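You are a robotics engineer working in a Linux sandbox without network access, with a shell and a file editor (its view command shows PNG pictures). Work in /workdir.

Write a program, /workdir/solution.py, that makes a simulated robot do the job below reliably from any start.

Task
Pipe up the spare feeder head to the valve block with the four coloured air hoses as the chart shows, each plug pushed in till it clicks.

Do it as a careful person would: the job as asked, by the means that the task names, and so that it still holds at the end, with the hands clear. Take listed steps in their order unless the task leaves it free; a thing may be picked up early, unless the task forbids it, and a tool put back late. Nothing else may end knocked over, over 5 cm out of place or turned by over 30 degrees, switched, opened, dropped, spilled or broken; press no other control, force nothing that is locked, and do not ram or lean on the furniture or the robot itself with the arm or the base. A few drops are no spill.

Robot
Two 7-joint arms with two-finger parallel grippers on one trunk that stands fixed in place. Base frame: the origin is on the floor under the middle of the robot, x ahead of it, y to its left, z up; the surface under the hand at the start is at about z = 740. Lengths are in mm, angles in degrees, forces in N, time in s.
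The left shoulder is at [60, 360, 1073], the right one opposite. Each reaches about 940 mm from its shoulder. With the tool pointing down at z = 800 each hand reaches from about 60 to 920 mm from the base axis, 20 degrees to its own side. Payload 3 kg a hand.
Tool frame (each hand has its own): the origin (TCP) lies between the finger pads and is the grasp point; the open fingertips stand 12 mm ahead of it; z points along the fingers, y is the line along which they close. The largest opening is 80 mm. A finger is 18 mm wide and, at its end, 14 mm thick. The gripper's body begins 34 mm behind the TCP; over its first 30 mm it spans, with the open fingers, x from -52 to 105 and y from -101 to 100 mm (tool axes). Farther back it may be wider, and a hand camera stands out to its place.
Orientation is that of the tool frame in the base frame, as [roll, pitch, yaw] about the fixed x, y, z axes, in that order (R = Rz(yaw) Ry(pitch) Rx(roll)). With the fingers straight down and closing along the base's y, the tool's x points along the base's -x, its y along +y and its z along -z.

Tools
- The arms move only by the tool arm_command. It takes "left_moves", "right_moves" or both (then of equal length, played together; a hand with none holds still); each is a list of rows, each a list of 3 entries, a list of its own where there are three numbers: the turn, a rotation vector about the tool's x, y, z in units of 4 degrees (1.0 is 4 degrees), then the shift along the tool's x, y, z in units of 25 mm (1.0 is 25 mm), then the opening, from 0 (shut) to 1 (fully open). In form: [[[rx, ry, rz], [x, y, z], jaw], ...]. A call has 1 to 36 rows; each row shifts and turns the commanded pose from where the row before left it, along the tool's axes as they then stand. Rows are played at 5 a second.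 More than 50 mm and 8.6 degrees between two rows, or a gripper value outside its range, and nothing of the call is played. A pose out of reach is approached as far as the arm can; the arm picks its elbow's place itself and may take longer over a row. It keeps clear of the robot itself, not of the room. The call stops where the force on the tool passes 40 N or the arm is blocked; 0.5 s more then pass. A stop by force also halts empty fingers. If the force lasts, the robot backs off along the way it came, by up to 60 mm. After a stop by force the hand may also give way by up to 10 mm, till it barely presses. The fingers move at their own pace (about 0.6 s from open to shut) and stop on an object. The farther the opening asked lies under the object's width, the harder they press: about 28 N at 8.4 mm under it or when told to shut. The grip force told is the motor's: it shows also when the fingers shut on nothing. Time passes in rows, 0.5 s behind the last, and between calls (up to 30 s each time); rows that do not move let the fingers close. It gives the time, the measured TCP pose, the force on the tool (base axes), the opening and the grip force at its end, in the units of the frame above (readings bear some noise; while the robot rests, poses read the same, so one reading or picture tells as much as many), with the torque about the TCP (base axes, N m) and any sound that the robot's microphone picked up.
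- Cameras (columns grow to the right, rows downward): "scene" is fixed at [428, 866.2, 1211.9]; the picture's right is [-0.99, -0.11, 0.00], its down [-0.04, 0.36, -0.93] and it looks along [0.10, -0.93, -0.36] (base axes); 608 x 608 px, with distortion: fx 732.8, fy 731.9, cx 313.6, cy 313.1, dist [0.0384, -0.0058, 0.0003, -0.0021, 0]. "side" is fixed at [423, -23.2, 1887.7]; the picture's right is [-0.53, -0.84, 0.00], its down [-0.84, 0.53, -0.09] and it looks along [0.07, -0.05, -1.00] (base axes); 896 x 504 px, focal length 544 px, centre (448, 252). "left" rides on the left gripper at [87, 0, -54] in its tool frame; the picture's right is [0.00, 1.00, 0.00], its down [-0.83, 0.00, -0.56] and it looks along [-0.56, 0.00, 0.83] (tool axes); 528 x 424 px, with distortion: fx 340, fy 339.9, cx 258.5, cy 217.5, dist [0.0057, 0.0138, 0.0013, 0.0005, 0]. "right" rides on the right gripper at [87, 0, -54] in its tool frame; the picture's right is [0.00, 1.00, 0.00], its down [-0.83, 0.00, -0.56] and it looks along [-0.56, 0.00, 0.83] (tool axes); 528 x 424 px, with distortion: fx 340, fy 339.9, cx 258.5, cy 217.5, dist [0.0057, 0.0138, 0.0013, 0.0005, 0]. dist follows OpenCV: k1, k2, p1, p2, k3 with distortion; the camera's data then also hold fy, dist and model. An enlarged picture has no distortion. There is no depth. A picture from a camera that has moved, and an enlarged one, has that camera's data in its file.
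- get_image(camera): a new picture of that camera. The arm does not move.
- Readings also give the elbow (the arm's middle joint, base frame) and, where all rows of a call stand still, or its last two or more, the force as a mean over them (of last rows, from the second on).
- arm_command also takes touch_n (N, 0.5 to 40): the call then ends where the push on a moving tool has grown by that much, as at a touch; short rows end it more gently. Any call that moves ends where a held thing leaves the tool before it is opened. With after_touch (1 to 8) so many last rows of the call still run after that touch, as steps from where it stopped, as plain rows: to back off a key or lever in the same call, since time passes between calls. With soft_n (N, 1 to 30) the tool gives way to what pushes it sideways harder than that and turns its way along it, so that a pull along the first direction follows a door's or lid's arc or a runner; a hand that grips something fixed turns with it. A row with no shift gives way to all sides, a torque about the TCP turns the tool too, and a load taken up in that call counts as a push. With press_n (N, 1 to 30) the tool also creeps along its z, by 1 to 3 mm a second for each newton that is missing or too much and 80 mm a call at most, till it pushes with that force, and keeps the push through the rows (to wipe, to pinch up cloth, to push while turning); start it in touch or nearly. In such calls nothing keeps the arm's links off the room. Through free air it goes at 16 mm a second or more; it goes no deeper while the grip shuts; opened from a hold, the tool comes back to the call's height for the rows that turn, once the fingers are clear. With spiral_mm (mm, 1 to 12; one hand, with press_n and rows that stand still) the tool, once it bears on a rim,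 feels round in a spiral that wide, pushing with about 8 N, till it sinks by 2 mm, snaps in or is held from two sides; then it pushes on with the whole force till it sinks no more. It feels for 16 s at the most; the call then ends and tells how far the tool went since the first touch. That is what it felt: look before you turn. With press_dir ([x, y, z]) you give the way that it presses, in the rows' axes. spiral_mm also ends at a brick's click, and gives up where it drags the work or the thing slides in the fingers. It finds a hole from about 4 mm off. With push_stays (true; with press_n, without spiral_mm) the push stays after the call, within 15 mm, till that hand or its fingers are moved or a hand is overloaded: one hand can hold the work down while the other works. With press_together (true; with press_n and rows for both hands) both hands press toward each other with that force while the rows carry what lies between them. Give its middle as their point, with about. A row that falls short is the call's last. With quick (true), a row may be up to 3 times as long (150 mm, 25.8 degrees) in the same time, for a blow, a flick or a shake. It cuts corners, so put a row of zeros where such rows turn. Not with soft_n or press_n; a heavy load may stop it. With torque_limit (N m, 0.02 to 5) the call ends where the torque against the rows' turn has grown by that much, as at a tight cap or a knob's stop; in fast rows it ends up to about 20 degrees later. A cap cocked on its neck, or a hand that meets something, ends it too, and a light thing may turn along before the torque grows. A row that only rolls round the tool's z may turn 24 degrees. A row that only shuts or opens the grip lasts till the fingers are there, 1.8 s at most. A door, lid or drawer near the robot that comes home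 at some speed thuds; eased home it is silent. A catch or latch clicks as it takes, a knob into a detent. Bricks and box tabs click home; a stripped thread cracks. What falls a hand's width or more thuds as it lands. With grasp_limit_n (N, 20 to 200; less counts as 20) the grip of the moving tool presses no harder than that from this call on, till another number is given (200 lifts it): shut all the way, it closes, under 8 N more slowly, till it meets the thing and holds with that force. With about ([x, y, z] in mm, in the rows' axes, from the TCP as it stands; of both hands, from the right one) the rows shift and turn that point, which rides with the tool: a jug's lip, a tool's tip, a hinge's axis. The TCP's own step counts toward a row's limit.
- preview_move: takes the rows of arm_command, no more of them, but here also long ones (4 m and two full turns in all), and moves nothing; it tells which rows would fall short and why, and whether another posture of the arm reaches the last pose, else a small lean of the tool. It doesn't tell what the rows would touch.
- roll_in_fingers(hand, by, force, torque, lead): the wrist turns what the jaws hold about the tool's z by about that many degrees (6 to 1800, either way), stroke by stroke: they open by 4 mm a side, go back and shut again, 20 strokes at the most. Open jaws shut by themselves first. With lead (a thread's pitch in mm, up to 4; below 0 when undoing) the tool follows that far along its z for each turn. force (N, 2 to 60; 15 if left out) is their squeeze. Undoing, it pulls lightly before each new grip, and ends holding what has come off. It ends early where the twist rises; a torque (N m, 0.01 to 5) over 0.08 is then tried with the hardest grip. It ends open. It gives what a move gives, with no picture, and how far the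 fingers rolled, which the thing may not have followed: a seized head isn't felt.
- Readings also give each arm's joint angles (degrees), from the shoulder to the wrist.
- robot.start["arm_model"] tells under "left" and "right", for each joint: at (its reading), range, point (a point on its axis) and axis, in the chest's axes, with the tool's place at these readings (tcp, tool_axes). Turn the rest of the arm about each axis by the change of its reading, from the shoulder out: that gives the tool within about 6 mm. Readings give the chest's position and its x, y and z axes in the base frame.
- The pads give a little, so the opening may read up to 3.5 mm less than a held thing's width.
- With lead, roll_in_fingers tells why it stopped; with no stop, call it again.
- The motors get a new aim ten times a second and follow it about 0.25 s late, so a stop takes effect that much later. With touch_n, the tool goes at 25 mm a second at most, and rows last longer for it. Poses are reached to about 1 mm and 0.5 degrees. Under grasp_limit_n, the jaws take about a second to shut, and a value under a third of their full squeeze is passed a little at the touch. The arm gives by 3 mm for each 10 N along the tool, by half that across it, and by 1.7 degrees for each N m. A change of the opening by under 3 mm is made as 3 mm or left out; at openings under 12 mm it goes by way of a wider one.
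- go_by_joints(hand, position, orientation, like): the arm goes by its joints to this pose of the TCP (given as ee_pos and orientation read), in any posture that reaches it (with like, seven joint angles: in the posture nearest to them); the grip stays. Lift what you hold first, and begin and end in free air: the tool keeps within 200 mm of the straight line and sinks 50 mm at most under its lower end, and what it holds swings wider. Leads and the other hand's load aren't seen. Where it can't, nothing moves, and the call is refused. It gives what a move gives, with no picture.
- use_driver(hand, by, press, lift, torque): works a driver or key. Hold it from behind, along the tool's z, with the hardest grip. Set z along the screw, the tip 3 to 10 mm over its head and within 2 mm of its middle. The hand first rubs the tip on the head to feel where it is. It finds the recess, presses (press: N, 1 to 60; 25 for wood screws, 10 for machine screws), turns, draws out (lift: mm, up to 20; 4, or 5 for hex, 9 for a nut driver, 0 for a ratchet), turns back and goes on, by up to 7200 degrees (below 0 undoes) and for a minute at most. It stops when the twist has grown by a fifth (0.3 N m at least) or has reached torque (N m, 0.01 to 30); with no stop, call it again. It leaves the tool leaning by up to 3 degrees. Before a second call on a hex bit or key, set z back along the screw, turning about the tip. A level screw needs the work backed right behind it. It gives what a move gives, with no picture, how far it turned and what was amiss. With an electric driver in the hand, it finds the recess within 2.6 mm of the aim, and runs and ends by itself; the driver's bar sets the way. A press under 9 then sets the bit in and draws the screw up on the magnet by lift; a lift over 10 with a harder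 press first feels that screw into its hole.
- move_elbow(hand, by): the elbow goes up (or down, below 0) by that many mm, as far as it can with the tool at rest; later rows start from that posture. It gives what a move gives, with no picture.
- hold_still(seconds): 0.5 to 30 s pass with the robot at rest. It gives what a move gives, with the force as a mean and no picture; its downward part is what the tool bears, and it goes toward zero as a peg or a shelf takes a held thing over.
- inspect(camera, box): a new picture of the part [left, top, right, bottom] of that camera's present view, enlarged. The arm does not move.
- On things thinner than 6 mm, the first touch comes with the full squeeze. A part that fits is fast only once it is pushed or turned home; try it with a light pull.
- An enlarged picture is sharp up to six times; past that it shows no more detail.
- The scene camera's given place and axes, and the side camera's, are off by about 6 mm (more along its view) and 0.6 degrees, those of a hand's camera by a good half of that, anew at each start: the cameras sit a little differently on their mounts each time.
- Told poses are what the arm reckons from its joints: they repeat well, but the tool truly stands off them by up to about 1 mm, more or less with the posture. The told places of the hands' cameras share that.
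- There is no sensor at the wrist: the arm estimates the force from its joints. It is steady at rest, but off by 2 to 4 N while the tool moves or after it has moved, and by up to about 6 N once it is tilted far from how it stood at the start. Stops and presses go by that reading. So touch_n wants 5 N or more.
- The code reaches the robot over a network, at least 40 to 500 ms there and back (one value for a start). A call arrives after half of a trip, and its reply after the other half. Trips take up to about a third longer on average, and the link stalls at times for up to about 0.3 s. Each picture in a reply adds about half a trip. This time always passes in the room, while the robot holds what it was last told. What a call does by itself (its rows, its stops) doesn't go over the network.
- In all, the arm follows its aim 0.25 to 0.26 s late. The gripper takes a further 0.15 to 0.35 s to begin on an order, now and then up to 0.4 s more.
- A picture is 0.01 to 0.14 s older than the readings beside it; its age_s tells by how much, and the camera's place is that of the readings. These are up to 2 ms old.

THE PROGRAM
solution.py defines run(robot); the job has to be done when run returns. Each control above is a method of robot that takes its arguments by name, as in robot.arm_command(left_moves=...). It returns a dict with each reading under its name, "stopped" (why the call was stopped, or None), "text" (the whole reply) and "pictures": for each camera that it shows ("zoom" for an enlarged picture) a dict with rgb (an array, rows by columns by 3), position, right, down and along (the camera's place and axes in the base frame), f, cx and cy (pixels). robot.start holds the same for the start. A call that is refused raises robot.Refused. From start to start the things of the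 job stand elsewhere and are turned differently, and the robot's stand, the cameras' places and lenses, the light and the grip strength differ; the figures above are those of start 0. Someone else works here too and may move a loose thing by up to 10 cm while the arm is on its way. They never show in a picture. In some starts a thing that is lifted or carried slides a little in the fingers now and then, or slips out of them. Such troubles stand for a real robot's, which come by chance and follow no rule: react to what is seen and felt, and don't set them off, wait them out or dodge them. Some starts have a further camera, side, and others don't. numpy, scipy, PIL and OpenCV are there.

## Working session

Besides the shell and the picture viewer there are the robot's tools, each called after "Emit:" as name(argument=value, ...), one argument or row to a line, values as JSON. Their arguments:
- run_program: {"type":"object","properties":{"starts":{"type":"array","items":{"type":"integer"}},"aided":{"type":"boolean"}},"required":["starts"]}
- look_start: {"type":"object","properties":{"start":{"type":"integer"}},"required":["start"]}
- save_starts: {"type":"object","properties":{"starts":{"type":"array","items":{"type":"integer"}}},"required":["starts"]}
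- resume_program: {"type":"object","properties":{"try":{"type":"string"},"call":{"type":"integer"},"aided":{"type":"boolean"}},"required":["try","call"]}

Start 0 reads:
time: 0.0
left_ee_pos: [636.0, 248.0, 1064.2]
left_orientation: [180.0, 0.0, 180.0]
left_contact_force: [0.0, 0.0, 0.0]
left_wrist_torque: [0.0, 0.0, 0.0]
left_opening: 80.0
left_finger_force: 0.0
left_joint angles: [6.7, 7.1, 4.5, 110.6, -0.6, 62.3, 11.5]
left_elbow: [179.1, 340.1, 1377.0]
right_ee_pos: [441.8, -295.4, 1141.7]
right_orientation: [180.0, 0.0, 180.0]
right_contact_force: [0.0, 0.0, 0.0]
right_wrist_torque: [0.0, 0.0, 0.0]
right_opening: 80.0
right_finger_force: 0.1
right_joint angles: [3.8, -31.1, 4.9, 138.6, 2.6, 72.4, 7.2]
right_elbow: [-32.9, -358.9, 1386.1]
chest position: [0.0, 0.1, 1073.1]
chest axes: [[1.0, 0.0004, 0.0], [-0.0004, 1.0, 0.0], [0.0, 0.0, 1.0]]
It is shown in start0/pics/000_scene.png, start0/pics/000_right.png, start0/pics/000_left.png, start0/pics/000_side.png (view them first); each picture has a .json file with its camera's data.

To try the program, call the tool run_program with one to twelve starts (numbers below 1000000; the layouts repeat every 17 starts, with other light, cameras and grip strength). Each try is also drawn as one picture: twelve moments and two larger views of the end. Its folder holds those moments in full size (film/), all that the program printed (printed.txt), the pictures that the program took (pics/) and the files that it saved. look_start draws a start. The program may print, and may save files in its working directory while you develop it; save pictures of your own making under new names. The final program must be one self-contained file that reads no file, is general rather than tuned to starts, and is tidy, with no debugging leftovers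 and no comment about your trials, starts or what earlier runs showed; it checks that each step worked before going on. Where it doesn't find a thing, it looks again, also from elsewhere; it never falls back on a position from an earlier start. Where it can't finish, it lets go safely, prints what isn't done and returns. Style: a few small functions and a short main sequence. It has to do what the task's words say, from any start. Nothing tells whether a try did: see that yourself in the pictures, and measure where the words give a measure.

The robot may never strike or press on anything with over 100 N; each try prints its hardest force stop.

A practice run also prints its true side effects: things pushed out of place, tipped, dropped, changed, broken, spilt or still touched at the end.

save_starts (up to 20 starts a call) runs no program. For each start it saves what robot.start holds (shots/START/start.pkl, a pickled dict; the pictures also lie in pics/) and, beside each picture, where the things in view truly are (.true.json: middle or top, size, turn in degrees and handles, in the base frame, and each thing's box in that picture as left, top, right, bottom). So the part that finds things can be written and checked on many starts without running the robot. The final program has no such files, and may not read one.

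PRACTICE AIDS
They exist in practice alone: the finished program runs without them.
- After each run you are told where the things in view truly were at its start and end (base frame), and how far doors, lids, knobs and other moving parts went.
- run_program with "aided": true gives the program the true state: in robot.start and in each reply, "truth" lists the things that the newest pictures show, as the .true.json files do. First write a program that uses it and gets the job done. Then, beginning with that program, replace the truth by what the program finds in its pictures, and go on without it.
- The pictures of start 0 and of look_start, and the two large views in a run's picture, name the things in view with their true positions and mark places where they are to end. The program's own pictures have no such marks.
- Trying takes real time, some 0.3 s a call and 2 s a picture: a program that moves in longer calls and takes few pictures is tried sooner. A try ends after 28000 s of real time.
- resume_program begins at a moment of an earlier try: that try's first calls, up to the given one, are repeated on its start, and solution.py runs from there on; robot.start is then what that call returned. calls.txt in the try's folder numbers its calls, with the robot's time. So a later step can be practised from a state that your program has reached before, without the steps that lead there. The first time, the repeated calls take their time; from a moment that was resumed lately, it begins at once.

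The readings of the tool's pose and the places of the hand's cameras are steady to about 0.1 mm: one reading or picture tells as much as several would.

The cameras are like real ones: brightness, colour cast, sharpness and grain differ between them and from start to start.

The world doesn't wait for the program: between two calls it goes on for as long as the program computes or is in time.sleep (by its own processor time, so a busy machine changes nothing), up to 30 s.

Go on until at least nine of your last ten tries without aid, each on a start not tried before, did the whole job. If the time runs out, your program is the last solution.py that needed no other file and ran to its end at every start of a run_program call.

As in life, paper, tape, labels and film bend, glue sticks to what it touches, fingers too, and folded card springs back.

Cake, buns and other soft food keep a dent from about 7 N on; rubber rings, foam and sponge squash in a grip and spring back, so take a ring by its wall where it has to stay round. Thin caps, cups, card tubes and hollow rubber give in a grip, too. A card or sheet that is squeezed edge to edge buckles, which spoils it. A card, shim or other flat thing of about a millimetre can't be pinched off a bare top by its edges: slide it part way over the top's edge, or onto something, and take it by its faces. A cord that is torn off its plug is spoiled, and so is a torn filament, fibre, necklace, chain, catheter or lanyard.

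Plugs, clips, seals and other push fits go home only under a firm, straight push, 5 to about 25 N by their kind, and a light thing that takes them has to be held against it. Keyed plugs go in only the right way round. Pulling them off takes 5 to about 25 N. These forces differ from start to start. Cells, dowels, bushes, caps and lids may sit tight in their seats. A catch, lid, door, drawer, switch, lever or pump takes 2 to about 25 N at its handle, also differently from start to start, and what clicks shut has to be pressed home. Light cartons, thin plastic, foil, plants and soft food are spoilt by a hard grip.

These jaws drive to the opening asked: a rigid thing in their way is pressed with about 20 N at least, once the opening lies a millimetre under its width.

```bash
cd /workdir; ls -laR . | head -50; for f in start0/pics/*.json; do echo $f; cat $f; echo; done; nproc; free -g; python3 --version; pip list 2>/dev/null
```

```text
.:
total 16
drwxr-xr-x  4 agent agent 4096 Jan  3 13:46 .
drwxr-xr-x 22 root  root  4096 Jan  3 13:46 ..
drwxr-xr-x  2 agent agent 4096 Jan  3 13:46 pics
drwxr-xr-x  3 agent agent 4096 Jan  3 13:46 start0

./pics:
total 8
drwxr-xr-x 2 agent agent 4096 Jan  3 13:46 .
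drwxr-xr-x 4 agent agent 4096 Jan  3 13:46 ..

./start0:
total 12
drwxr-xr-x 3 agent agent 4096 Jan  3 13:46 .
drwxr-xr-x 4 agent agent 4096 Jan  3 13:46 ..
drwxr-xr-x 2 agent agent 4096 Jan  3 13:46 pics

./start0/pics:
total 1696
drwxr-xr-x 2 agent agent   4096 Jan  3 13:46 .
drwxr-xr-x 3 agent agent   4096 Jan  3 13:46 ..
-rw-r--r-- 1 agent agent    268 Jan  1  1970 000_left.json
-rw-r--r-- 1 agent agent 275407 Jan  1  1970 000_left.png
-rw-r--r-- 1 agent agent    273 Jan  1  1970 000_right.json
-rw-r--r-- 1 agent agent 260062 Jan  1  1970 000_right.png
-rw-r--r-- 1 agent agent    276 Jan  1  1970 000_scene.json
-rw-r--r-- 1 agent agent 461988 Jan  1  1970 000_scene.png
-rw-r--r-- 1 agent agent    195 Jan  1  1970 000_side.json
-rw-r--r-- 1 agent agent 707508 Jan  1  1970 000_side.png
start0/pics/000_left.json
{"position": [549.1, 248.5, 1117.5], "right": [0.0, 1.0, -0.0015], "down": [0.8261, 0.0008, 0.5635], "along": [0.5635, -0.0012, -0.8261], "f": 340.0, "cx": 258.5, "cy": 217.5, "fy": 339.9, "dist": [0.0057, 0.0138, 0.0013, 0.0005, 0], "model": "radial", "age_s": 0.029}
start0/pics/000_right.json
{"position": [355.7, -294.5, 1194.7], "right": [-0.0002, 1.0, -0.0009], "down": [0.8263, 0.0006, 0.5632], "along": [0.5632, -0.0006, -0.8263], "f": 340.0, "cx": 258.5, "cy": 217.5, "fy": 339.9, "dist": [0.0057, 0.0138, 0.0013, 0.0005, 0], "model": "radial", "age_s": 0.038}
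start0/pics/000_scene.json
{"position": [428.0, 866.2, 1211.9], "right": [-0.9943, -0.1063, 0.0], "down": [-0.0384, 0.3592, -0.9325], "along": [0.0992, -0.9272, -0.3612], "f": 732.8, "cx": 313.6, "cy": 313.1, "fy": 731.9, "dist": [0.0384, -0.0058, 0.0003, -0.0021, 0], "model": "radial", "age_s": 0.069}
start0/pics/000_side.json
{"position": [423.0, -23.2, 1887.7], "right": [-0.5348, -0.845, 0.0], "down": [-0.8417, 0.5327, -0.0883], "along": [0.0746, -0.0472, -0.9961], "f": 544.1, "cx": 448.0, "cy": 252.0, "age_s": 0.09}
2
               total        used        free      shared  buff/cache   available
Mem:               3           0           3           0           0           3
Swap:              0           0           0
Python 3.13.15
```

View /workdir/start0/pics/000_scene.png

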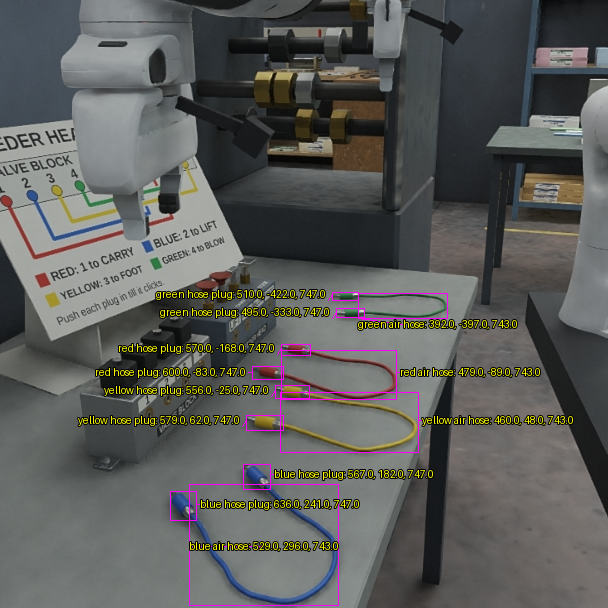

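View /workdir/start0/pics/000_right.png

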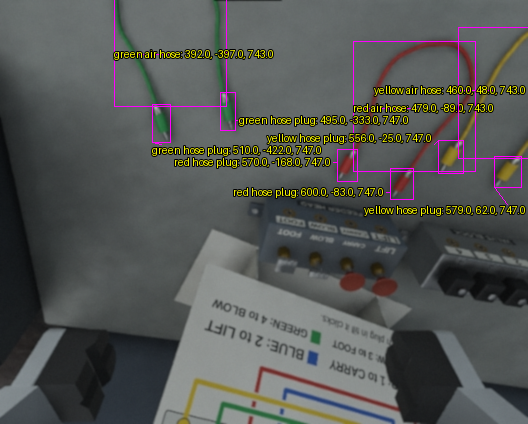

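View /workdir/start0/pics/000_left.png

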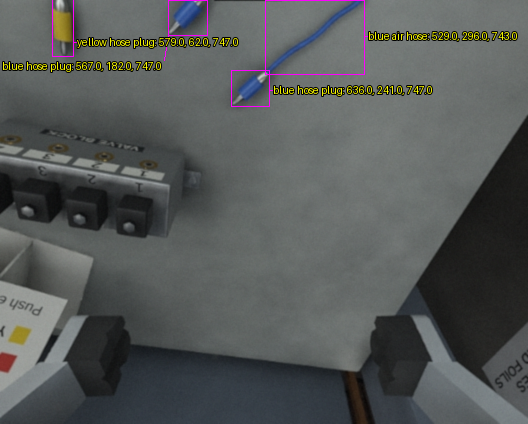

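View /workdir/start0/pics/000_side.png

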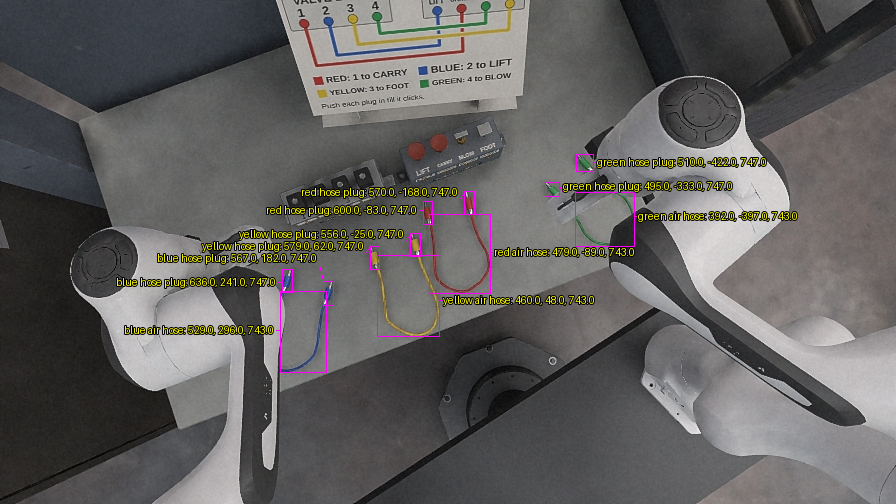

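Emit:
save_starts(
  starts=[0,1,2,3,4,5,6,7,8,9,10,11,12,13,14,15,16],
)

```text
shots/0: start.pkl, pics/000_scene.true.json, pics/000_right.true.json, pics/000_left.true.json, pics/000_side.true.json
shots/1: start.pkl, pics/000_scene.true.json, pics/000_right.true.json, pics/000_left.true.json, pics/000_side.true.json
shots/2: start.pkl, pics/000_scene.true.json, pics/000_right.true.json, pics/000_left.true.json, pics/000_side.true.json
shots/3: start.pkl, pics/000_scene.true.json, pics/000_right.true.json, pics/000_left.true.json, pics/000_side.true.json
shots/4: start.pkl, pics/000_scene.true.json, pics/000_right.true.json, pics/000_left.true.json, pics/000_side.true.json
shots/5: start.pkl, pics/000_scene.true.json, pics/000_right.true.json, pics/000_left.true.json, pics/000_side.true.json
shots/6: start.pkl, pics/000_scene.true.json, pics/000_right.true.json, pics/000_left.true.json, pics/000_side.true.json
shots/7: start.pkl, pics/000_scene.true.json, pics/000_right.true.json, pics/000_left.true.json, pics/000_side.true.json
shots/8: start.pkl, pics/000_scene.true.json, pics/000_right.true.json, pics/000_left.true.json, pics/000_side.true.json
shots/9: start.pkl, pics/000_scene.true.json, pics/000_right.true.json, pics/000_left.true.json, pics/000_side.true.json
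shots/10: start.pkl, pics/000_scene.true.json, pics/000_right.true.json, pics/000_left.true.json, pics/000_side.true.json
shots/11: start.pkl, pics/000_scene.true.json, pics/000_right.true.json, pics/000_left.true.json, pics/000_side.true.json
shots/12: start.pkl, pics/000_scene.true.json, pics/000_right.true.json, pics/000_left.true.json, pics/000_side.true.json
shots/13: start.pkl, pics/000_scene.true.json, pics/000_right.true.json, pics/000_left.true.json, pics/000_side.true.json
shots/14: start.pkl, pics/000_scene.true.json, pics/000_right.true.json, pics/000_left.true.json, pics/000_side.true.json
shots/15: start.pkl, pics/000_scene.true.json, pics/000_right.true.json, pics/000_left.true.json, pics/000_side.true.json
shots/16: start.pkl, pics/000_scene.true.json, pics/000_right.true.json, pics/000_left.true.json, pics/000_side.true.json
```

```bash
cd /workdir; ls -la shots/0 shots/0/pics; cat shots/0/pics/000_side.true.json; python3 -c "
import pickle,pprint
s=pickle.load(open('shots/0/start.pkl','rb'))
for k,v in s.items():
    if k=='pictures':
        for c,p in v.items():
            print(c,{a:(b if a!='rgb' else b.shape) for a,b in p.items()})
    else:
        print(k,':');pprint.pprint(v,width=200)
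"; python3 -c "
import numpy,scipy,cv2,PIL;print(numpy.__version__,scipy.__version__,cv2.__version__,PIL.__version__)
from PIL import features; print(features.check('freetype2'))"; fc-list | head; find / -name "*.ttf" 2>/dev/null | head; python3 -c "import matplotlib"
```

```text
shots/0:
total 3736
drwxr-xr-x  3 agent agent    4096 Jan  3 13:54 .
drwxr-xr-x 19 agent agent    4096 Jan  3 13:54 ..
drwxr-xr-x  2 agent agent    4096 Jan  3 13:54 pics
-rw-r--r--  1 agent agent 3812332 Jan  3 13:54 start.pkl

shots/0/pics:
total 1732
drwxr-xr-x 2 agent agent   4096 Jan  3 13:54 .
drwxr-xr-x 3 agent agent   4096 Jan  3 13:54 ..
-rw-r--r-- 1 agent agent    268 Jan  1  1970 000_left.json
-rw-r--r-- 1 agent agent 281944 Jan  1  1970 000_left.png
-rw-r--r-- 1 agent agent   2033 Jan  1  1970 000_left.true.json
-rw-r--r-- 1 agent agent    273 Jan  1  1970 000_right.json
-rw-r--r-- 1 agent agent 254480 Jan  1  1970 000_right.png
-rw-r--r-- 1 agent agent   2185 Jan  1  1970 000_right.true.json
-rw-r--r-- 1 agent agent    276 Jan  1  1970 000_scene.json
-rw-r--r-- 1 agent agent 461182 Jan  1  1970 000_scene.png
-rw-r--r-- 1 agent agent   2276 Jan  1  1970 000_scene.true.json
-rw-r--r-- 1 agent agent    195 Jan  1  1970 000_side.json
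-rw-r--r-- 1 agent agent 727911 Jan  1  1970 000_side.png
-rw-r--r-- 1 agent agent   2276 Jan  1  1970 000_side.true.json
{"time_s": 0.0, "things": [{"name": "red air hose", "centre": [479.0, -89.0, 743.0], "corners": [[422.0, -114.0, 742.0], [549.0, -160.0, 747.0], [578.0, -75.0, 747.0], [449.0, -31.0, 742.0]], "top_z": 747.0, "box": [429, 214, 490, 293]}, {"name": "red hose plug", "centre": [600.0, -83.0, 747.0], "size": [15.0, 15.0, 49.0], "yaw": -109.0, "tilt": 90, "foot_top_z": [740.0, 755.0], "box": [423, 201, 432, 224]}, {"name": "red hose plug", "centre": [570.0, -168.0, 747.0], "size": [15.0, 15.0, 49.0], "yaw": -109.0, "tilt": 90, "foot_top_z": [740.0, 755.0], "box": [464, 191, 474, 214]}, {"name": "blue air hose", "centre": [529.0, 296.0, 743.0], "corners": [[468.0, 309.0, 742.0], [553.0, 199.0, 747.0], [621.0, 258.0, 747.0], [513.0, 364.0, 742.0]], "top_z": 747.0, "box": [280, 291, 326, 372]}, {"name": "blue hose plug", "centre": [636.0, 241.0, 747.0], "size": [15.0, 15.0, 49.0], "yaw": -139.0, "tilt": 90, "foot_top_z": [740.0, 755.0], "box": [282, 269, 292, 292]}, {"name": "blue hose plug", "centre": [567.0, 182.0, 747.0], "size": [15.0, 15.0, 49.0], "yaw": -139.0, "tilt": 90, "foot_top_z": [740.0, 755.0], "box": [323, 281, 333, 305]}, {"name": "yellow air hose", "centre": [460.0, 48.0, 743.0], "corners": [[392.0, 31.0, 742.0], [535.0, -19.0, 747.0], [558.0, 68.0, 747.0], [417.0, 94.0, 742.0]], "top_z": 747.0, "box": [377, 255, 439, 336]}, {"name": "yellow hose plug", "centre": [579.0, 62.0, 747.0], "size": [15.0, 15.0, 49.0], "yaw": -105.0, "tilt": 90, "foot_top_z": [740.0, 755.0], "box": [370, 246, 379, 269]}, {"name": "yellow hose plug", "centre": [556.0, -25.0, 747.0], "size": [15.0, 15.0, 49.0], "yaw": -105.0, "tilt": 90, "foot_top_z": [740.0, 755.0], "box":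 [410, 233, 420, 256]}, {"name": "green air hose", "centre": [392.0, -397.0, 743.0], "corners": [[333.0, -373.0, 742.0], [338.0, -441.0, 742.0], [488.0, -426.0, 747.0], [472.0, -337.0, 747.0]], "top_z": 747.0, "box": [575, 192, 634, 246]}, {"name": "green hose plug", "centre": [495.0, -333.0, 747.0], "size": [15.0, 15.0, 49.0], "yaw": -80.0, "tilt": 90, "foot_top_z": [740.0, 755.0], "box": [545, 182, 559, 196]}, {"name": "green hose plug", "centre": [510.0, -422.0, 747.0], "size": [15.0, 15.0, 49.0], "yaw": -80.0, "tilt": 90, "foot_top_z": [740.0, 755.0], "box": [576, 154, 593, 171]}]}stopped :
None
text :
('time: 0.0\n'
 'left_ee_pos: [636.0, 248.0, 1064.2]\n'
 'left_orientation: [180.0, 0.0, 180.0]\n'
 'left_contact_force: [0.0, 0.0, 0.0]\n'
 'left_wrist_torque: [0.0, 0.0, 0.0]\n'
 'left_opening: 80.0\n'
 'left_finger_force: 0.0\n'
 'left_joint angles: [6.7, 7.1, 4.5, 110.6, -0.6, 62.3, 11.5]\n'
 'left_elbow: [179.1, 340.1, 1377.0]\n'
 'right_ee_pos: [441.8, -295.4, 1141.7]\n'
 'right_orientation: [180.0, 0.0, 180.0]\n'
 'right_contact_force: [0.0, 0.0, 0.0]\n'
 'right_wrist_torque: [0.0, 0.0, 0.0]\n'
 'right_opening: 80.0\n'
 'right_finger_force: 0.1\n'
 'right_joint angles: [3.8, -31.1, 4.9, 138.6, 2.6, 72.4, 7.2]\n'
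 'right_elbow: [-32.9, -358.9, 1386.1]\n'
 'chest position: [0.0, 0.1, 1073.1]\n'
 'chest axes: [[1.0, 0.0004, 0.0], [-0.0004, 1.0, 0.0], [0.0, 0.0, 1.0]]')
time :
0.0
left_ee_pos :
[636.0, 248.0, 1064.2]
left_orientation :
[180.0, 0.0, 180.0]
left_contact_force :
[0.0, 0.0, 0.0]
left_wrist_torque :
[0.0, 0.0, 0.0]
left_opening :
80.0
left_finger_force :
0.0
left_joint angles :
[6.7, 7.1, 4.5, 110.6, -0.6, 62.3, 11.5]
left_elbow :
[179.1, 340.1, 1377.0]
right_ee_pos :
[441.8, -295.4, 1141.7]
right_orientation :
[180.0, 0.0, 180.0]
right_contact_force :
[0.0, 0.0, 0.0]
right_wrist_torque :
[0.0, 0.0, 0.0]
right_opening :
80.0
right_finger_force :
0.1
right_joint angles :
[3.8, -31.1, 4.9, 138.6, 2.6, 72.4, 7.2]
right_elbow :
[-32.9, -358.9, 1386.1]
chest position :
[0.0, 0.1, 1073.1]
chest axes :
[[1.0, 0.0004, 0.0], [-0.0004, 1.0, 0.0], [0.0, 0.0, 1.0]]
scene {'position': array([ 428. ,  866.2, 1211.9]), 'right': array([-0.9943, -0.1063,  0.    ]), 'down': array([-0.0384,  0.3592, -0.9325]), 'along': array([ 0.0992, -0.9272, -0.3612]), 'f': 732.8, 'cx': 313.6, 'cy': 313.1, 'fy': 731.9, 'dist': array([ 0.0384, -0.0058,  0.0003, -0.0021,  0.    ]), 'model': 'radial', 'age_s': 0.069, 'rgb': (608, 608, 3)}
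right {'position': array([ 355.7, -294.5, 1194.7]), 'right': array([-2.e-04,  1.e+00, -9.e-04]), 'down': array([8.263e-01, 6.000e-04, 5.632e-01]), 'along': array([ 5.632e-01, -6.000e-04, -8.263e-01]), 'f': 340.0, 'cx': 258.5, 'cy': 217.5, 'fy': 339.9, 'dist': array([0.0057, 0.0138, 0.0013, 0.0005, 0.    ]), 'model': 'radial', 'age_s': 0.038, 'rgb': (424, 528, 3)}
left {'position': array([ 549.1,  248.5, 1117.5]), 'right': array([ 0.    ,  1.    , -0.0015]), 'down': array([8.261e-01, 8.000e-04, 5.635e-01]), 'along': array([ 0.5635, -0.0012, -0.8261]), 'f': 340.0, 'cx': 258.5, 'cy': 217.5, 'fy': 339.9, 'dist': array([0.0057, 0.0138, 0.0013, 0.0005, 0.    ]), 'model': 'radial', 'age_s': 0.029, 'rgb': (424, 528, 3)}
side {'position': array([ 423. ,  -23.2, 1887.7]), 'right': array([-0.5348, -0.845 ,  0.    ]), 'down': array([-0.8417,  0.5327, -0.0883]), 'along': array([ 0.0746, -0.0472, -0.9961]), 'f': 544.1, 'cx': 448.0, 'cy': 252.0, 'age_s': 0.09, 'rgb': (504, 896, 3)}
arm_model :
{'left': {'at': [6.72, 7.06, 4.47, 110.65, -0.59, 62.3, 11.45],
          'axis': [[0.0, 0.0, -1.0], [0.1171, 0.9931, 0.0], [-0.122, 0.0144, -0.9924], [0.1935, 0.9811, -0.0096], [-0.8679, 0.1757, 0.4646], [0.1982, 0.9802, -0.0005], [-0.0002, 0.0005, 1.0]],
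          'point': [[60.0, 360.0, 0.0], [60.0, 360.0, 0.0], [98.5, 355.5, 313.6], [178.9, 339.5, 303.5], [549.9, 265.3, 198.2], [549.9, 265.3, 198.2], [636.2, 247.8, 91.2]],
          'range': [[-164.0, 164.0], [-99.0, 99.0], [-164.0, 164.0], [6.0, 174.0], [-164.0, 164.0], [-33.0, 179.0], [-209.0, 119.0]],
          'slides': [False, False, False, False, False, False, False],
          'tcp': [636.2, 247.8, -8.8],
          'tool_axes': [[-1.0, -0.0004, -0.0002], [-0.0004, 1.0, -0.0005], [0.0002, -0.0005, -1.0]]},
 'right': {'at': [3.82, -31.08, 4.86, 138.58, 2.63, 72.42, 7.16],
           'axis': [[0.0, 0.0, 1.0], [-0.0665, 0.9978, 0.0], [-0.515, -0.0343, 0.8565], [-0.1387, 0.9894, -0.0437], [0.9458, 0.1192, -0.302], [-0.1251, 0.9922, 0.0], [0.0, 0.0, -1.0]],
           'point': [[60.0, -360.0, 0.0], [60.0, -360.0, 0.0], [-102.8, -370.9, 270.6], [-33.0, -359.2, 313.1], [354.4, -306.5, 275.7], [354.4, -306.5, 275.7], [441.8, -295.5, 168.7]],
           'range': [[-164.0, 164.0], [-99.0, 99.0], [-164.0, 164.0], [6.0, 174.0], [-164.0, 164.0], [-33.0, 179.0], [-209.0, 119.0]],
           'slides': [False, False, False, False, False, False, False],
           'tcp': [441.8, -295.5, 68.7],
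           'tool_axes': [[-1.0, -0.0004, 0.0], [-0.0004, 1.0, 0.0], [0.0, 0.0, -1.0]]}}
2.3.5 1.16.1 4.12.0 12.3.0
True
Traceback (most recent call last):
  File "<string>", line 1, in <module>
    import matplotlib
ModuleNotFoundError: No module named 'matplotlib'
```

```bash
cd /workdir; mkdir -p v; cat > montage.py <<'E'
import sys, cv2, numpy as np
def montage(ims, cols, out, scale=1.0, labels=None):
    ims=[cv2.imread(i) if isinstance(i,str) else i for i in ims]
    ims=[cv2.resize(i,None,fx=scale,fy=scale,interpolation=cv2.INTER_AREA if scale<1 else cv2.INTER_CUBIC) for i in ims]
    h=max(i.shape[0] for i in ims); w=max(i.shape[1] for i in ims)
    rows=(len(ims)+cols-1)//cols
    M=np.zeros((rows*h,cols*w,3),np.uint8)
    for k,i in enumerate(ims):
        if i.ndim==2: i=cv2.cvtColor(i,cv2.COLOR_GRAY2BGR)
        i=i.copy()
        if labels: cv2.putText(i,str(labels[k]),(4,16),0,0.55,(0,255,255),2)
        M[(k//cols)*h:(k//cols)*h+i.shape[0],(k%cols)*w:(k%cols)*w+i.shape[1]]=i
    cv2.imwrite(out,M)
E
python3 -c "
from montage import *
montage([f'shots/{i}/pics/000_scene.png' for i in range(9)],3,'v/a.png',0.9,list(range(9)))
montage([f'shots/{i}/pics/000_scene.png' for i in range(9,17)],3,'v/b.png',0.9,list(range(9,17)))
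import pickle,json
for i in range(17):
    s=pickle.load(open(f'shots/{i}/start.pkl','rb'))
    print(i,s['left_ee_pos'],s['right_ee_pos'],s['chest position'],s['chest axes'][0],list(s['pictures']), s['pictures']['scene']['position'], s['pictures']['left']['f'],s['pictures']['left']['rgb'].shape,s['pictures']['right']['f'])
"
```

```text
0 [636.0, 248.0, 1064.2] [441.8, -295.4, 1141.7] [0.0, 0.1, 1073.1] [1.0, 0.0004, 0.0] ['scene', 'right', 'left', 'side'] [ 428.   866.2 1211.9] 340.0 (424, 528, 3) 340.0
1 [573.0, 319.6, 1113.4] [514.5, -162.6, 1128.0] [0.1, -0.1, 1073.0] [1.0, 0.0001, 0.0] ['scene', 'right', 'left', 'side'] [ 117.9 -651.8 1442.6] 340.0 (424, 528, 3) 340.0
2 [561.2, 373.8, 1096.6] [588.2, -65.5, 1131.4] [0.1, -0.0, 1073.1] [1.0, 0.0002, 0.0] ['scene', 'right', 'left', 'side'] [ -96.8  662.8 1411.3] 340.0 (424, 528, 3) 340.0
3 [542.9, 312.3, 1140.3] [628.0, -129.4, 1048.1] [0.1, -0.2, 1073.0] [1.0, 0.0, 0.0] ['scene', 'right', 'left', 'side'] [ 210.6  556.3 1693.4] 340.0 (424, 528, 3) 340.0
4 [608.6, 295.4, 1118.3] [627.9, -288.6, 1139.9] [0.0, 0.2, 1072.8] [1.0, 0.0004, 0.0] ['scene', 'right', 'left', 'side'] [  77.  -632.4 1397.9] 340.0 (424, 528, 3) 340.0
5 [466.0, 224.1, 1104.1] [633.0, -209.3, 1134.4] [-0.0, 0.1, 1072.8] [1.0, 0.0, 0.0] ['scene', 'right', 'left', 'side'] [ 591.7  682.2 1604.4] 340.0 (424, 528, 3) 340.0
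6 [654.2, 246.6, 1075.8] [610.2, -193.3, 1061.1] [-0.0, -0.0, 1072.9] [1.0, 0.0, 0.0] ['scene', 'right', 'left', 'side'] [ 494.9  619.8 1627.4] 340.0 (424, 528, 3) 340.0
7 [485.0, -17.7, 1102.8] [453.4, -458.6, 1099.2] [0.0, -0.1, 1073.1] [1.0, 0.0, 0.0] ['scene', 'right', 'left', 'side'] [ 153.9  635.3 1464.6] 340.0 (424, 528, 3) 340.0
8 [565.9, -25.5, 1135.9] [411.8, -430.6, 1132.4] [0.1, -0.0, 1072.9] [1.0, 0.0003, 0.0] ['scene', 'right', 'left', 'side'] [ -88.9  -20.9 1501.9] 340.0 (424, 528, 3) 340.0
9 [525.7, 202.4, 1036.6] [502.0, -233.0, 1130.5] [-0.0, -0.0, 1073.1] [1.0, 0.0005, 0.0] ['scene', 'right', 'left', 'side'] [ 655.8 -718.4 1597.2] 340.0 (424, 528, 3) 340.0
10 [487.1, 187.2, 1038.9] [585.0, -306.8, 1034.8] [-0.0, -0.2, 1073.1] [1.0, -0.0003, 0.0] ['scene', 'right', 'left', 'side'] [ 365.1  798.9 1460. ] 340.0 (424, 528, 3) 340.0
11 [538.3, 139.9, 1096.4] [595.2, -334.7, 1083.6] [0.2, -0.1, 1073.0] [1.0, -0.0005, 0.0] ['scene', 'right', 'left', 'side'] [  -2.2  571.6 1420.9] 340.0 (424, 528, 3) 340.0
12 [621.3, 214.1, 1141.7] [502.1, -292.8, 1059.3] [-0.2, 0.0, 1072.8] [1.0, 0.0004, 0.0] ['scene', 'right', 'left', 'side'] [ 714.3 -592.9 1613.1] 340.0 (424, 528, 3) 340.0
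13 [512.1, 152.4, 1103.6] [528.0, -311.1, 1091.4] [0.0, -0.0, 1073.0] [1.0, 0.0, 0.0] ['scene', 'right', 'left', 'side'] [  11.8  950.3 1558.2] 340.0 (424, 528, 3) 340.0
14 [504.3, 292.0, 1036.2] [534.0, -122.1, 1067.5] [0.0, -0.1, 1073.1] [1.0, 0.0, 0.0] ['scene', 'right', 'left', 'side'] [ 325.9 -528.  1566.7] 340.0 (424, 528, 3) 340.0
15 [647.3, 221.0, 1103.7] [520.0, -233.7, 1101.6] [0.2, 0.1, 1072.8] [1.0, 0.0, 0.0] ['scene', 'right', 'left', 'side'] [ 348.5 -789.6 1461.5] 340.0 (424, 528, 3) 340.0
16 [623.4, 213.8, 1084.6] [629.9, -234.9, 1143.6] [-0.0, -0.0, 1073.2] [1.0, 0.0002, 0.0] ['scene', 'right', 'left', 'side'] [  53.  -712.9 1108.2] 340.0 (424, 528, 3) 340.0
```

View /workdir/v/a.png

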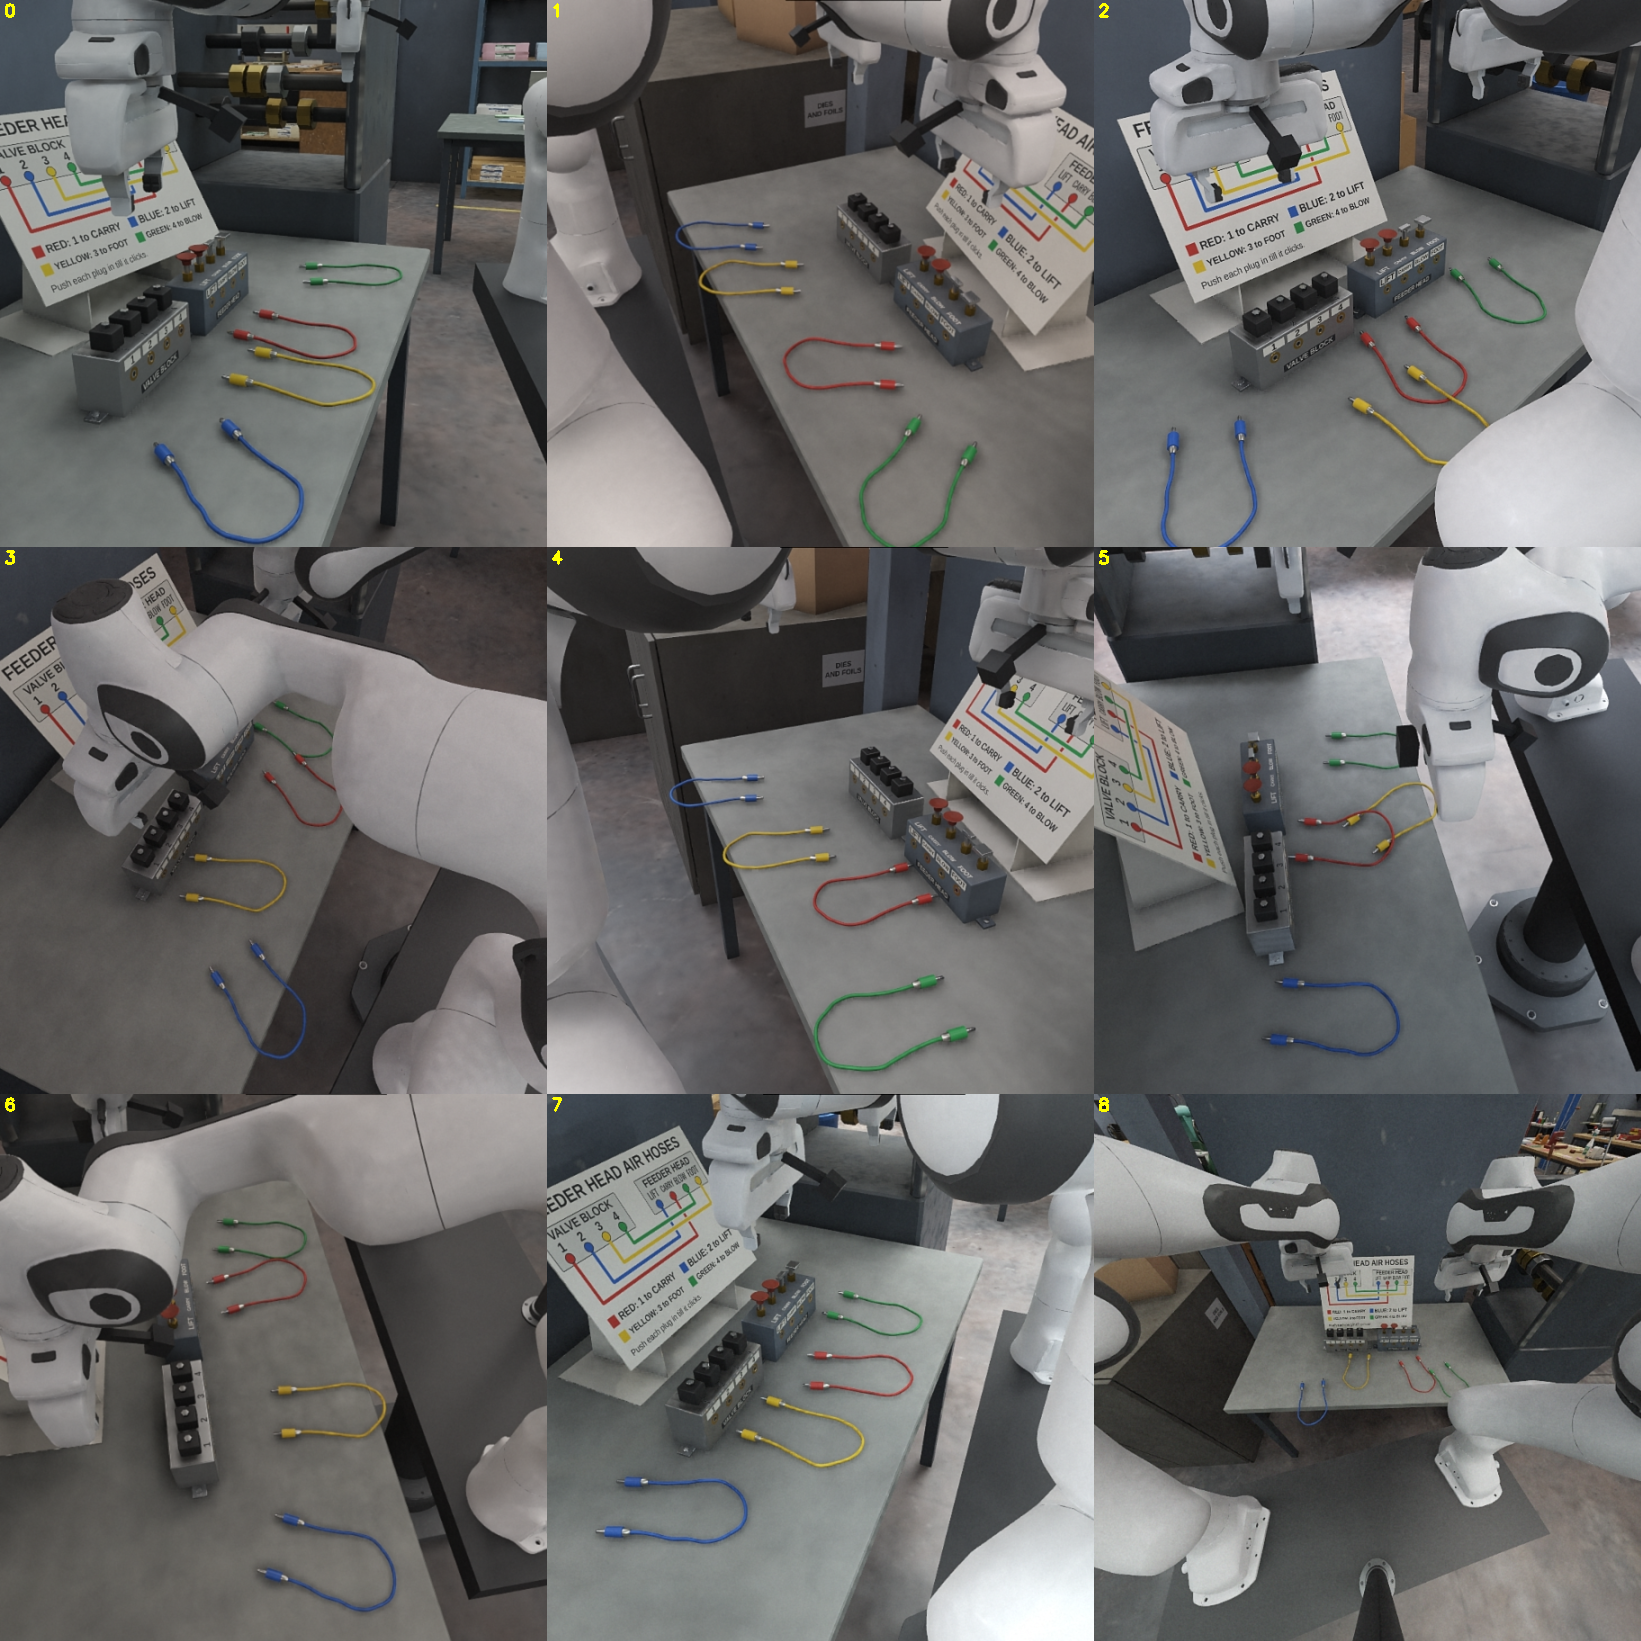

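View /workdir/v/b.png

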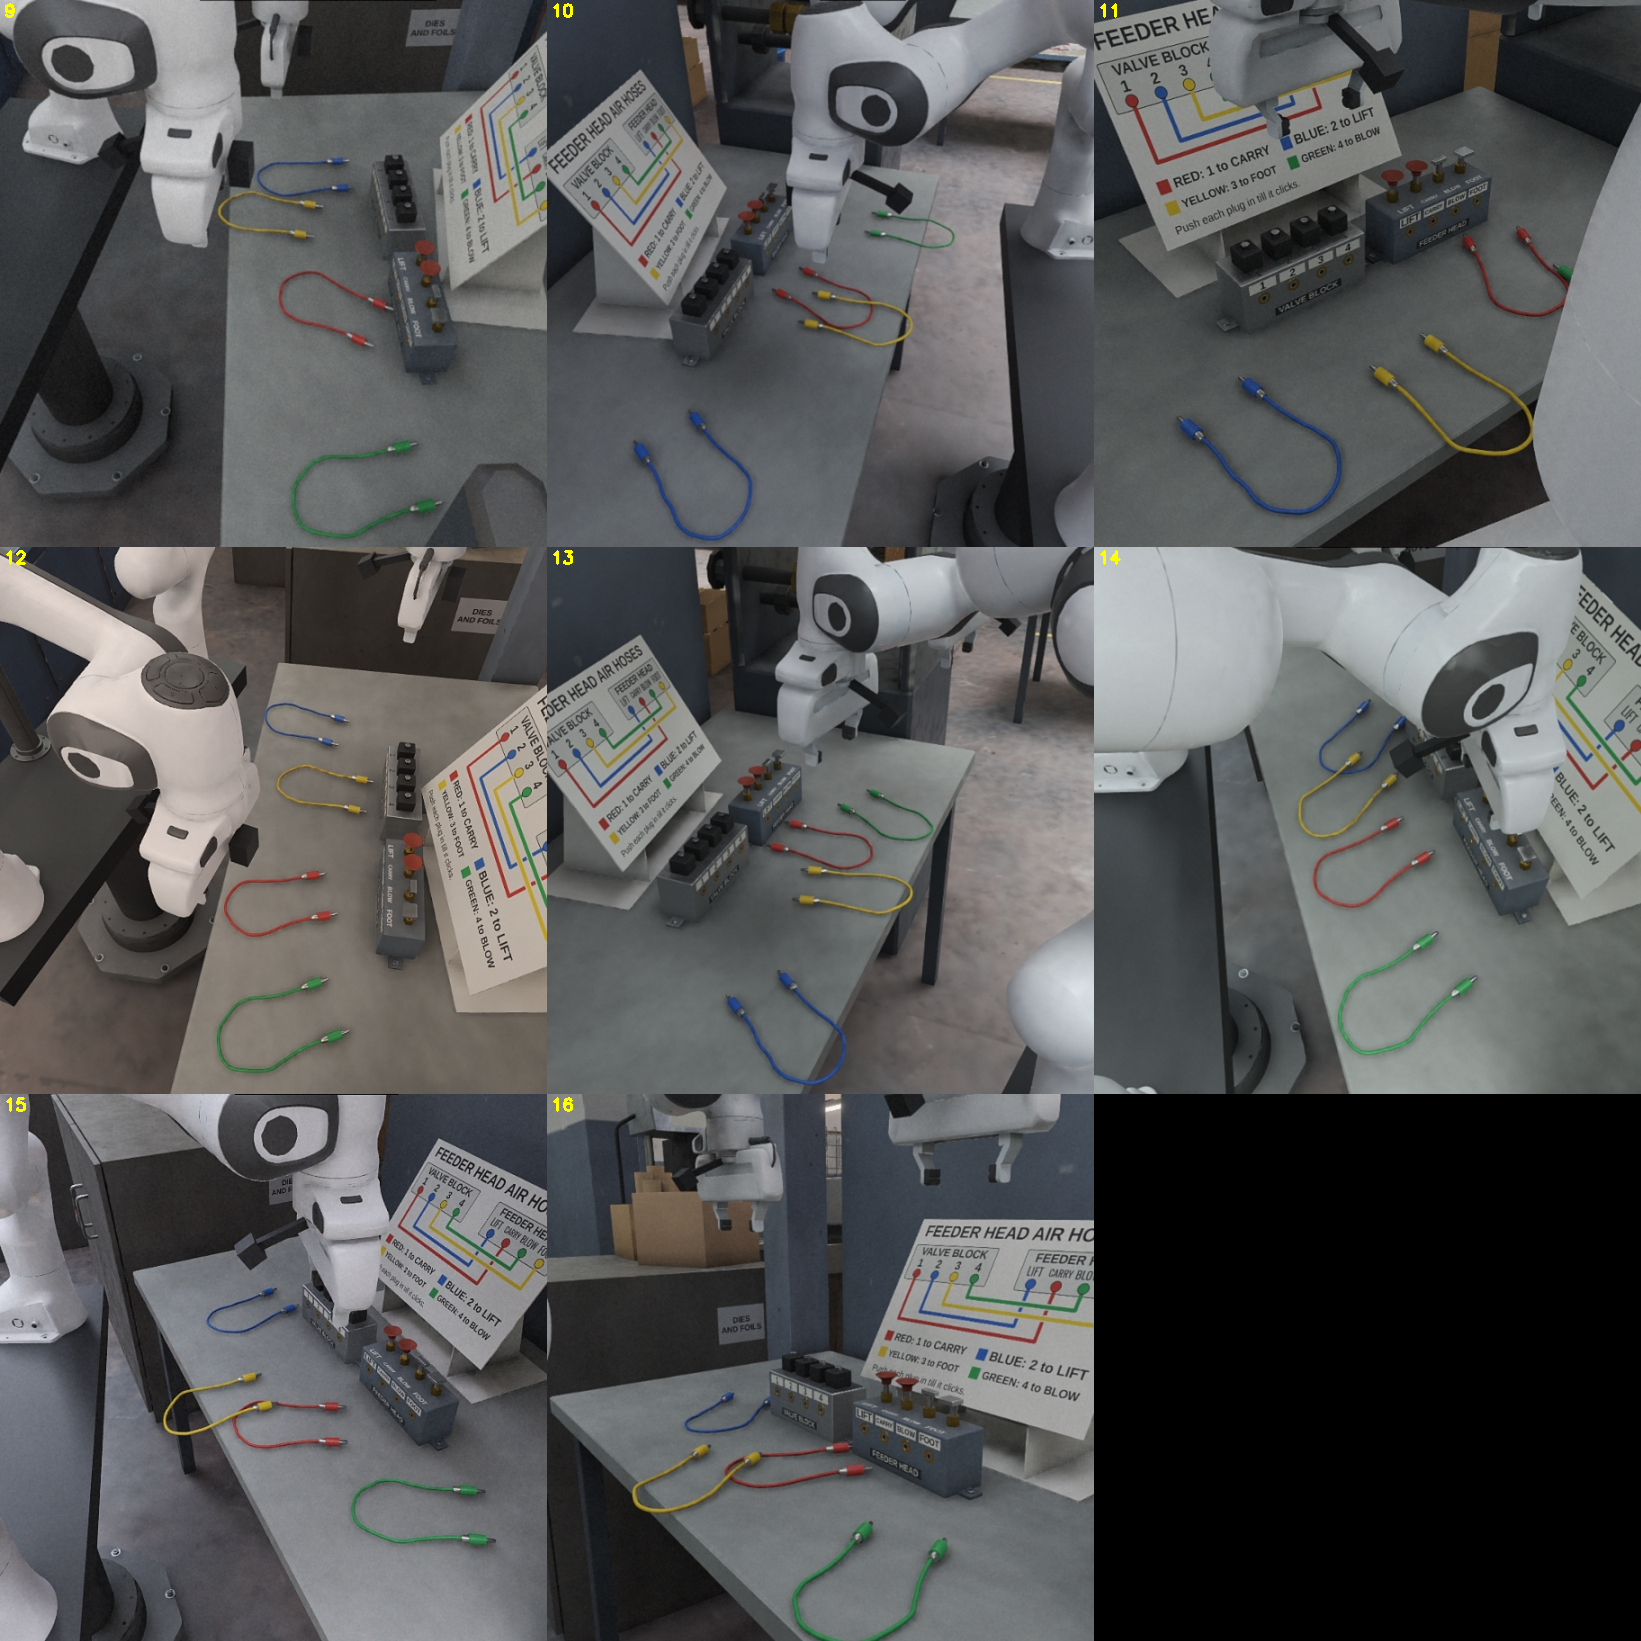

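```bash
cd /workdir; python3 -c "
import json
for i in range(17):
    T={}
    for c in ['scene','side','left','right']:
        for t in json.load(open(f'shots/{i}/pics/000_{c}.true.json'))['things']:
            T[(t['name'],tuple(t['centre']))]=t
    print(i, '; '.join(f\"{k[0].split()[0][0]} {k[1][0]:.0f},{k[1][1]:.0f},{k[1][2]:.0f} y{t.get('yaw'):.0f} t{t.get('tilt')}\" for k,t in sorted(T.items()) if 'plug' in k[0]), {k[0] for k in T if 'hose' not in k[0]})
"
```

```text
0 b 567,182,747 y-139 t90; b 636,241,747 y-139 t90; g 495,-333,747 y-80 t90; g 510,-422,747 y-80 t90; r 570,-168,747 y-109 t90; r 600,-83,747 y-109 t90; y 556,-25,747 y-105 t90; y 579,62,747 y-105 t90 set()
1 b 365,345,747 y-118 t90; b 408,424,747 y-118 t90; g 451,-214,747 y-57 t90; g 500,-289,747 y-57 t90; r 455,-127,747 y-118 t90; r 497,-47,747 y-118 t90; y 387,168,747 y-115 t90; y 425,250,747 y-115 t90 set()
2 b 535,444,747 y-112 t90; b 569,527,747 y-112 t90; g 644,-161,747 y-100 t90; g 659,-72,747 y-100 t90; r 585,95,747 y-97 t90; r 595,184,747 y-98 t90; y 474,280,747 y-75 t90; y 483,171,748 y-85 t87 set()
3 b 399,331,747 y-112 t90; b 433,413,747 y-112 t90; g 692,-234,747 y-94 t90; g 698,-145,747 y-94 t90; r 562,-110,747 y-111 t90; r 595,-27,747 y-111 t90; y 568,309,747 y-65 t90; y 606,228,747 y-65 t90 set()
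4 b 569,306,747 y-123 t90; b 617,381,747 y-123 t90; g 487,-364,747 y-109 t90; g 516,-279,747 y-109 t90; r 638,-151,747 y-107 t90; r 664,-65,747 y-107 t90; y 568,45,747 y-119 t90; y 611,124,747 y-119 t90 set()
5 b 699,314,747 y-102 t90; b 718,402,747 y-102 t90; g 585,-277,747 y-96 t90; g 595,-187,747 y-96 t90; r 655,-23,747 y-103 t90; r 675,65,747 y-103 t90; y 517,57,747 y-54 t90; y 569,-16,747 y-54 t90 set()
6 b 429,337,747 y-117 t90; b 470,416,747 y-117 t90; g 441,-379,747 y-103 t90; g 462,-292,747 y-103 t90; r 464,-117,747 y-77 t90; r 484,-205,747 y-77 t90; y 395,93,747 y-96 t90; y 404,182,747 y-96 t90 set()
7 b 608,287,747 y-72 t90; b 637,202,747 y-72 t90; g 499,-422,747 y-93 t90; g 504,-333,747 y-93 t90; r 454,-106,747 y-73 t90; r 480,-192,747 y-73 t90; y 510,-39,747 y-93 t90; y 514,50,747 y-93 t90 set()
8 b 489,63,747 y-96 t90; b 499,152,747 y-96 t90; g 422,-418,747 y-79 t90; g 439,-506,747 y-79 t90; r 504,-302,747 y-83 t90; r 515,-391,747 y-83 t90; y 586,-166,747 y-109 t90; y 616,-81,747 y-109 t90 set()
9 b 637,348,747 y-79 t90; b 654,260,747 y-79 t90; g 781,-316,747 y-69 t90; g 814,-399,747 y-69 t90; r 708,-132,747 y-113 t90; r 742,-49,747 y-113 t90; y 580,108,747 y-97 t90; y 591,198,747 y-97 t90 set()
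10 b 664,318,747 y-129 t90; b 720,389,747 y-129 t90; g 463,-358,747 y-92 t90; g 467,-269,747 y-93 t90; r 584,-90,747 y-113 t90; r 619,-7,747 y-113 t90; y 536,-22,748 y-96 t88; y 542,66,747 y-95 t90 set()
11 b 571,324,747 y-86 t90; b 576,235,747 y-86 t90; g 438,-326,747 y-98 t90; g 451,-238,747 y-98 t90; r 554,-270,747 y-119 t90; r 597,-191,747 y-119 t90; y 478,15,747 y-91 t90; y 479,104,747 y-91 t90 set()
12 b 474,288,747 y-90 t90; b 474,378,747 y-90 t90; g 648,-278,747 y-49 t90; g 707,-345,747 y-49 t90; r 571,-76,747 y-57 t90; r 620,-152,747 y-57 t90; y 587,203,747 y-83 t90; y 597,114,747 y-83 t90 set()
13 b 518,275,747 y-113 t90; b 553,358,747 y-113 t90; g 685,-299,747 y-104 t90; g 706,-212,747 y-104 t90; r 744,-14,747 y-79 t90; r 760,-102,747 y-79 t90; y 604,94,747 y-66 t90; y 641,12,747 y-66 t90 set()
14 b 495,400,747 y-45 t90; b 559,337,747 y-45 t90; g 478,-147,747 y-66 t90; g 514,-230,747 y-66 t90; r 481,86,747 y-68 t90; r 515,3,747 y-68 t90; y 445,257,748 y-52 t89; y 501,187,747 y-51 t90 set()
15 b 553,364,747 y-67 t90; b 587,281,747 y-67 t90; g 722,-382,747 y-108 t90; g 750,-296,747 y-108 t90; r 570,-149,747 y-105 t90; r 593,-63,747 y-105 t90; y 457,55,747 y-79 t90; y 471,-34,748 y-80 t87 set()
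16 b 672,369,747 y-58 t90; b 719,292,747 y-58 t90; g 504,-211,747 y-67 t90; g 539,-294,747 y-67 t90; r 618,-72,747 y-118 t90; r 660,8,747 y-118 t90; y 489,142,747 y-63 t90; y 531,61,748 y-64 t88 set()
```

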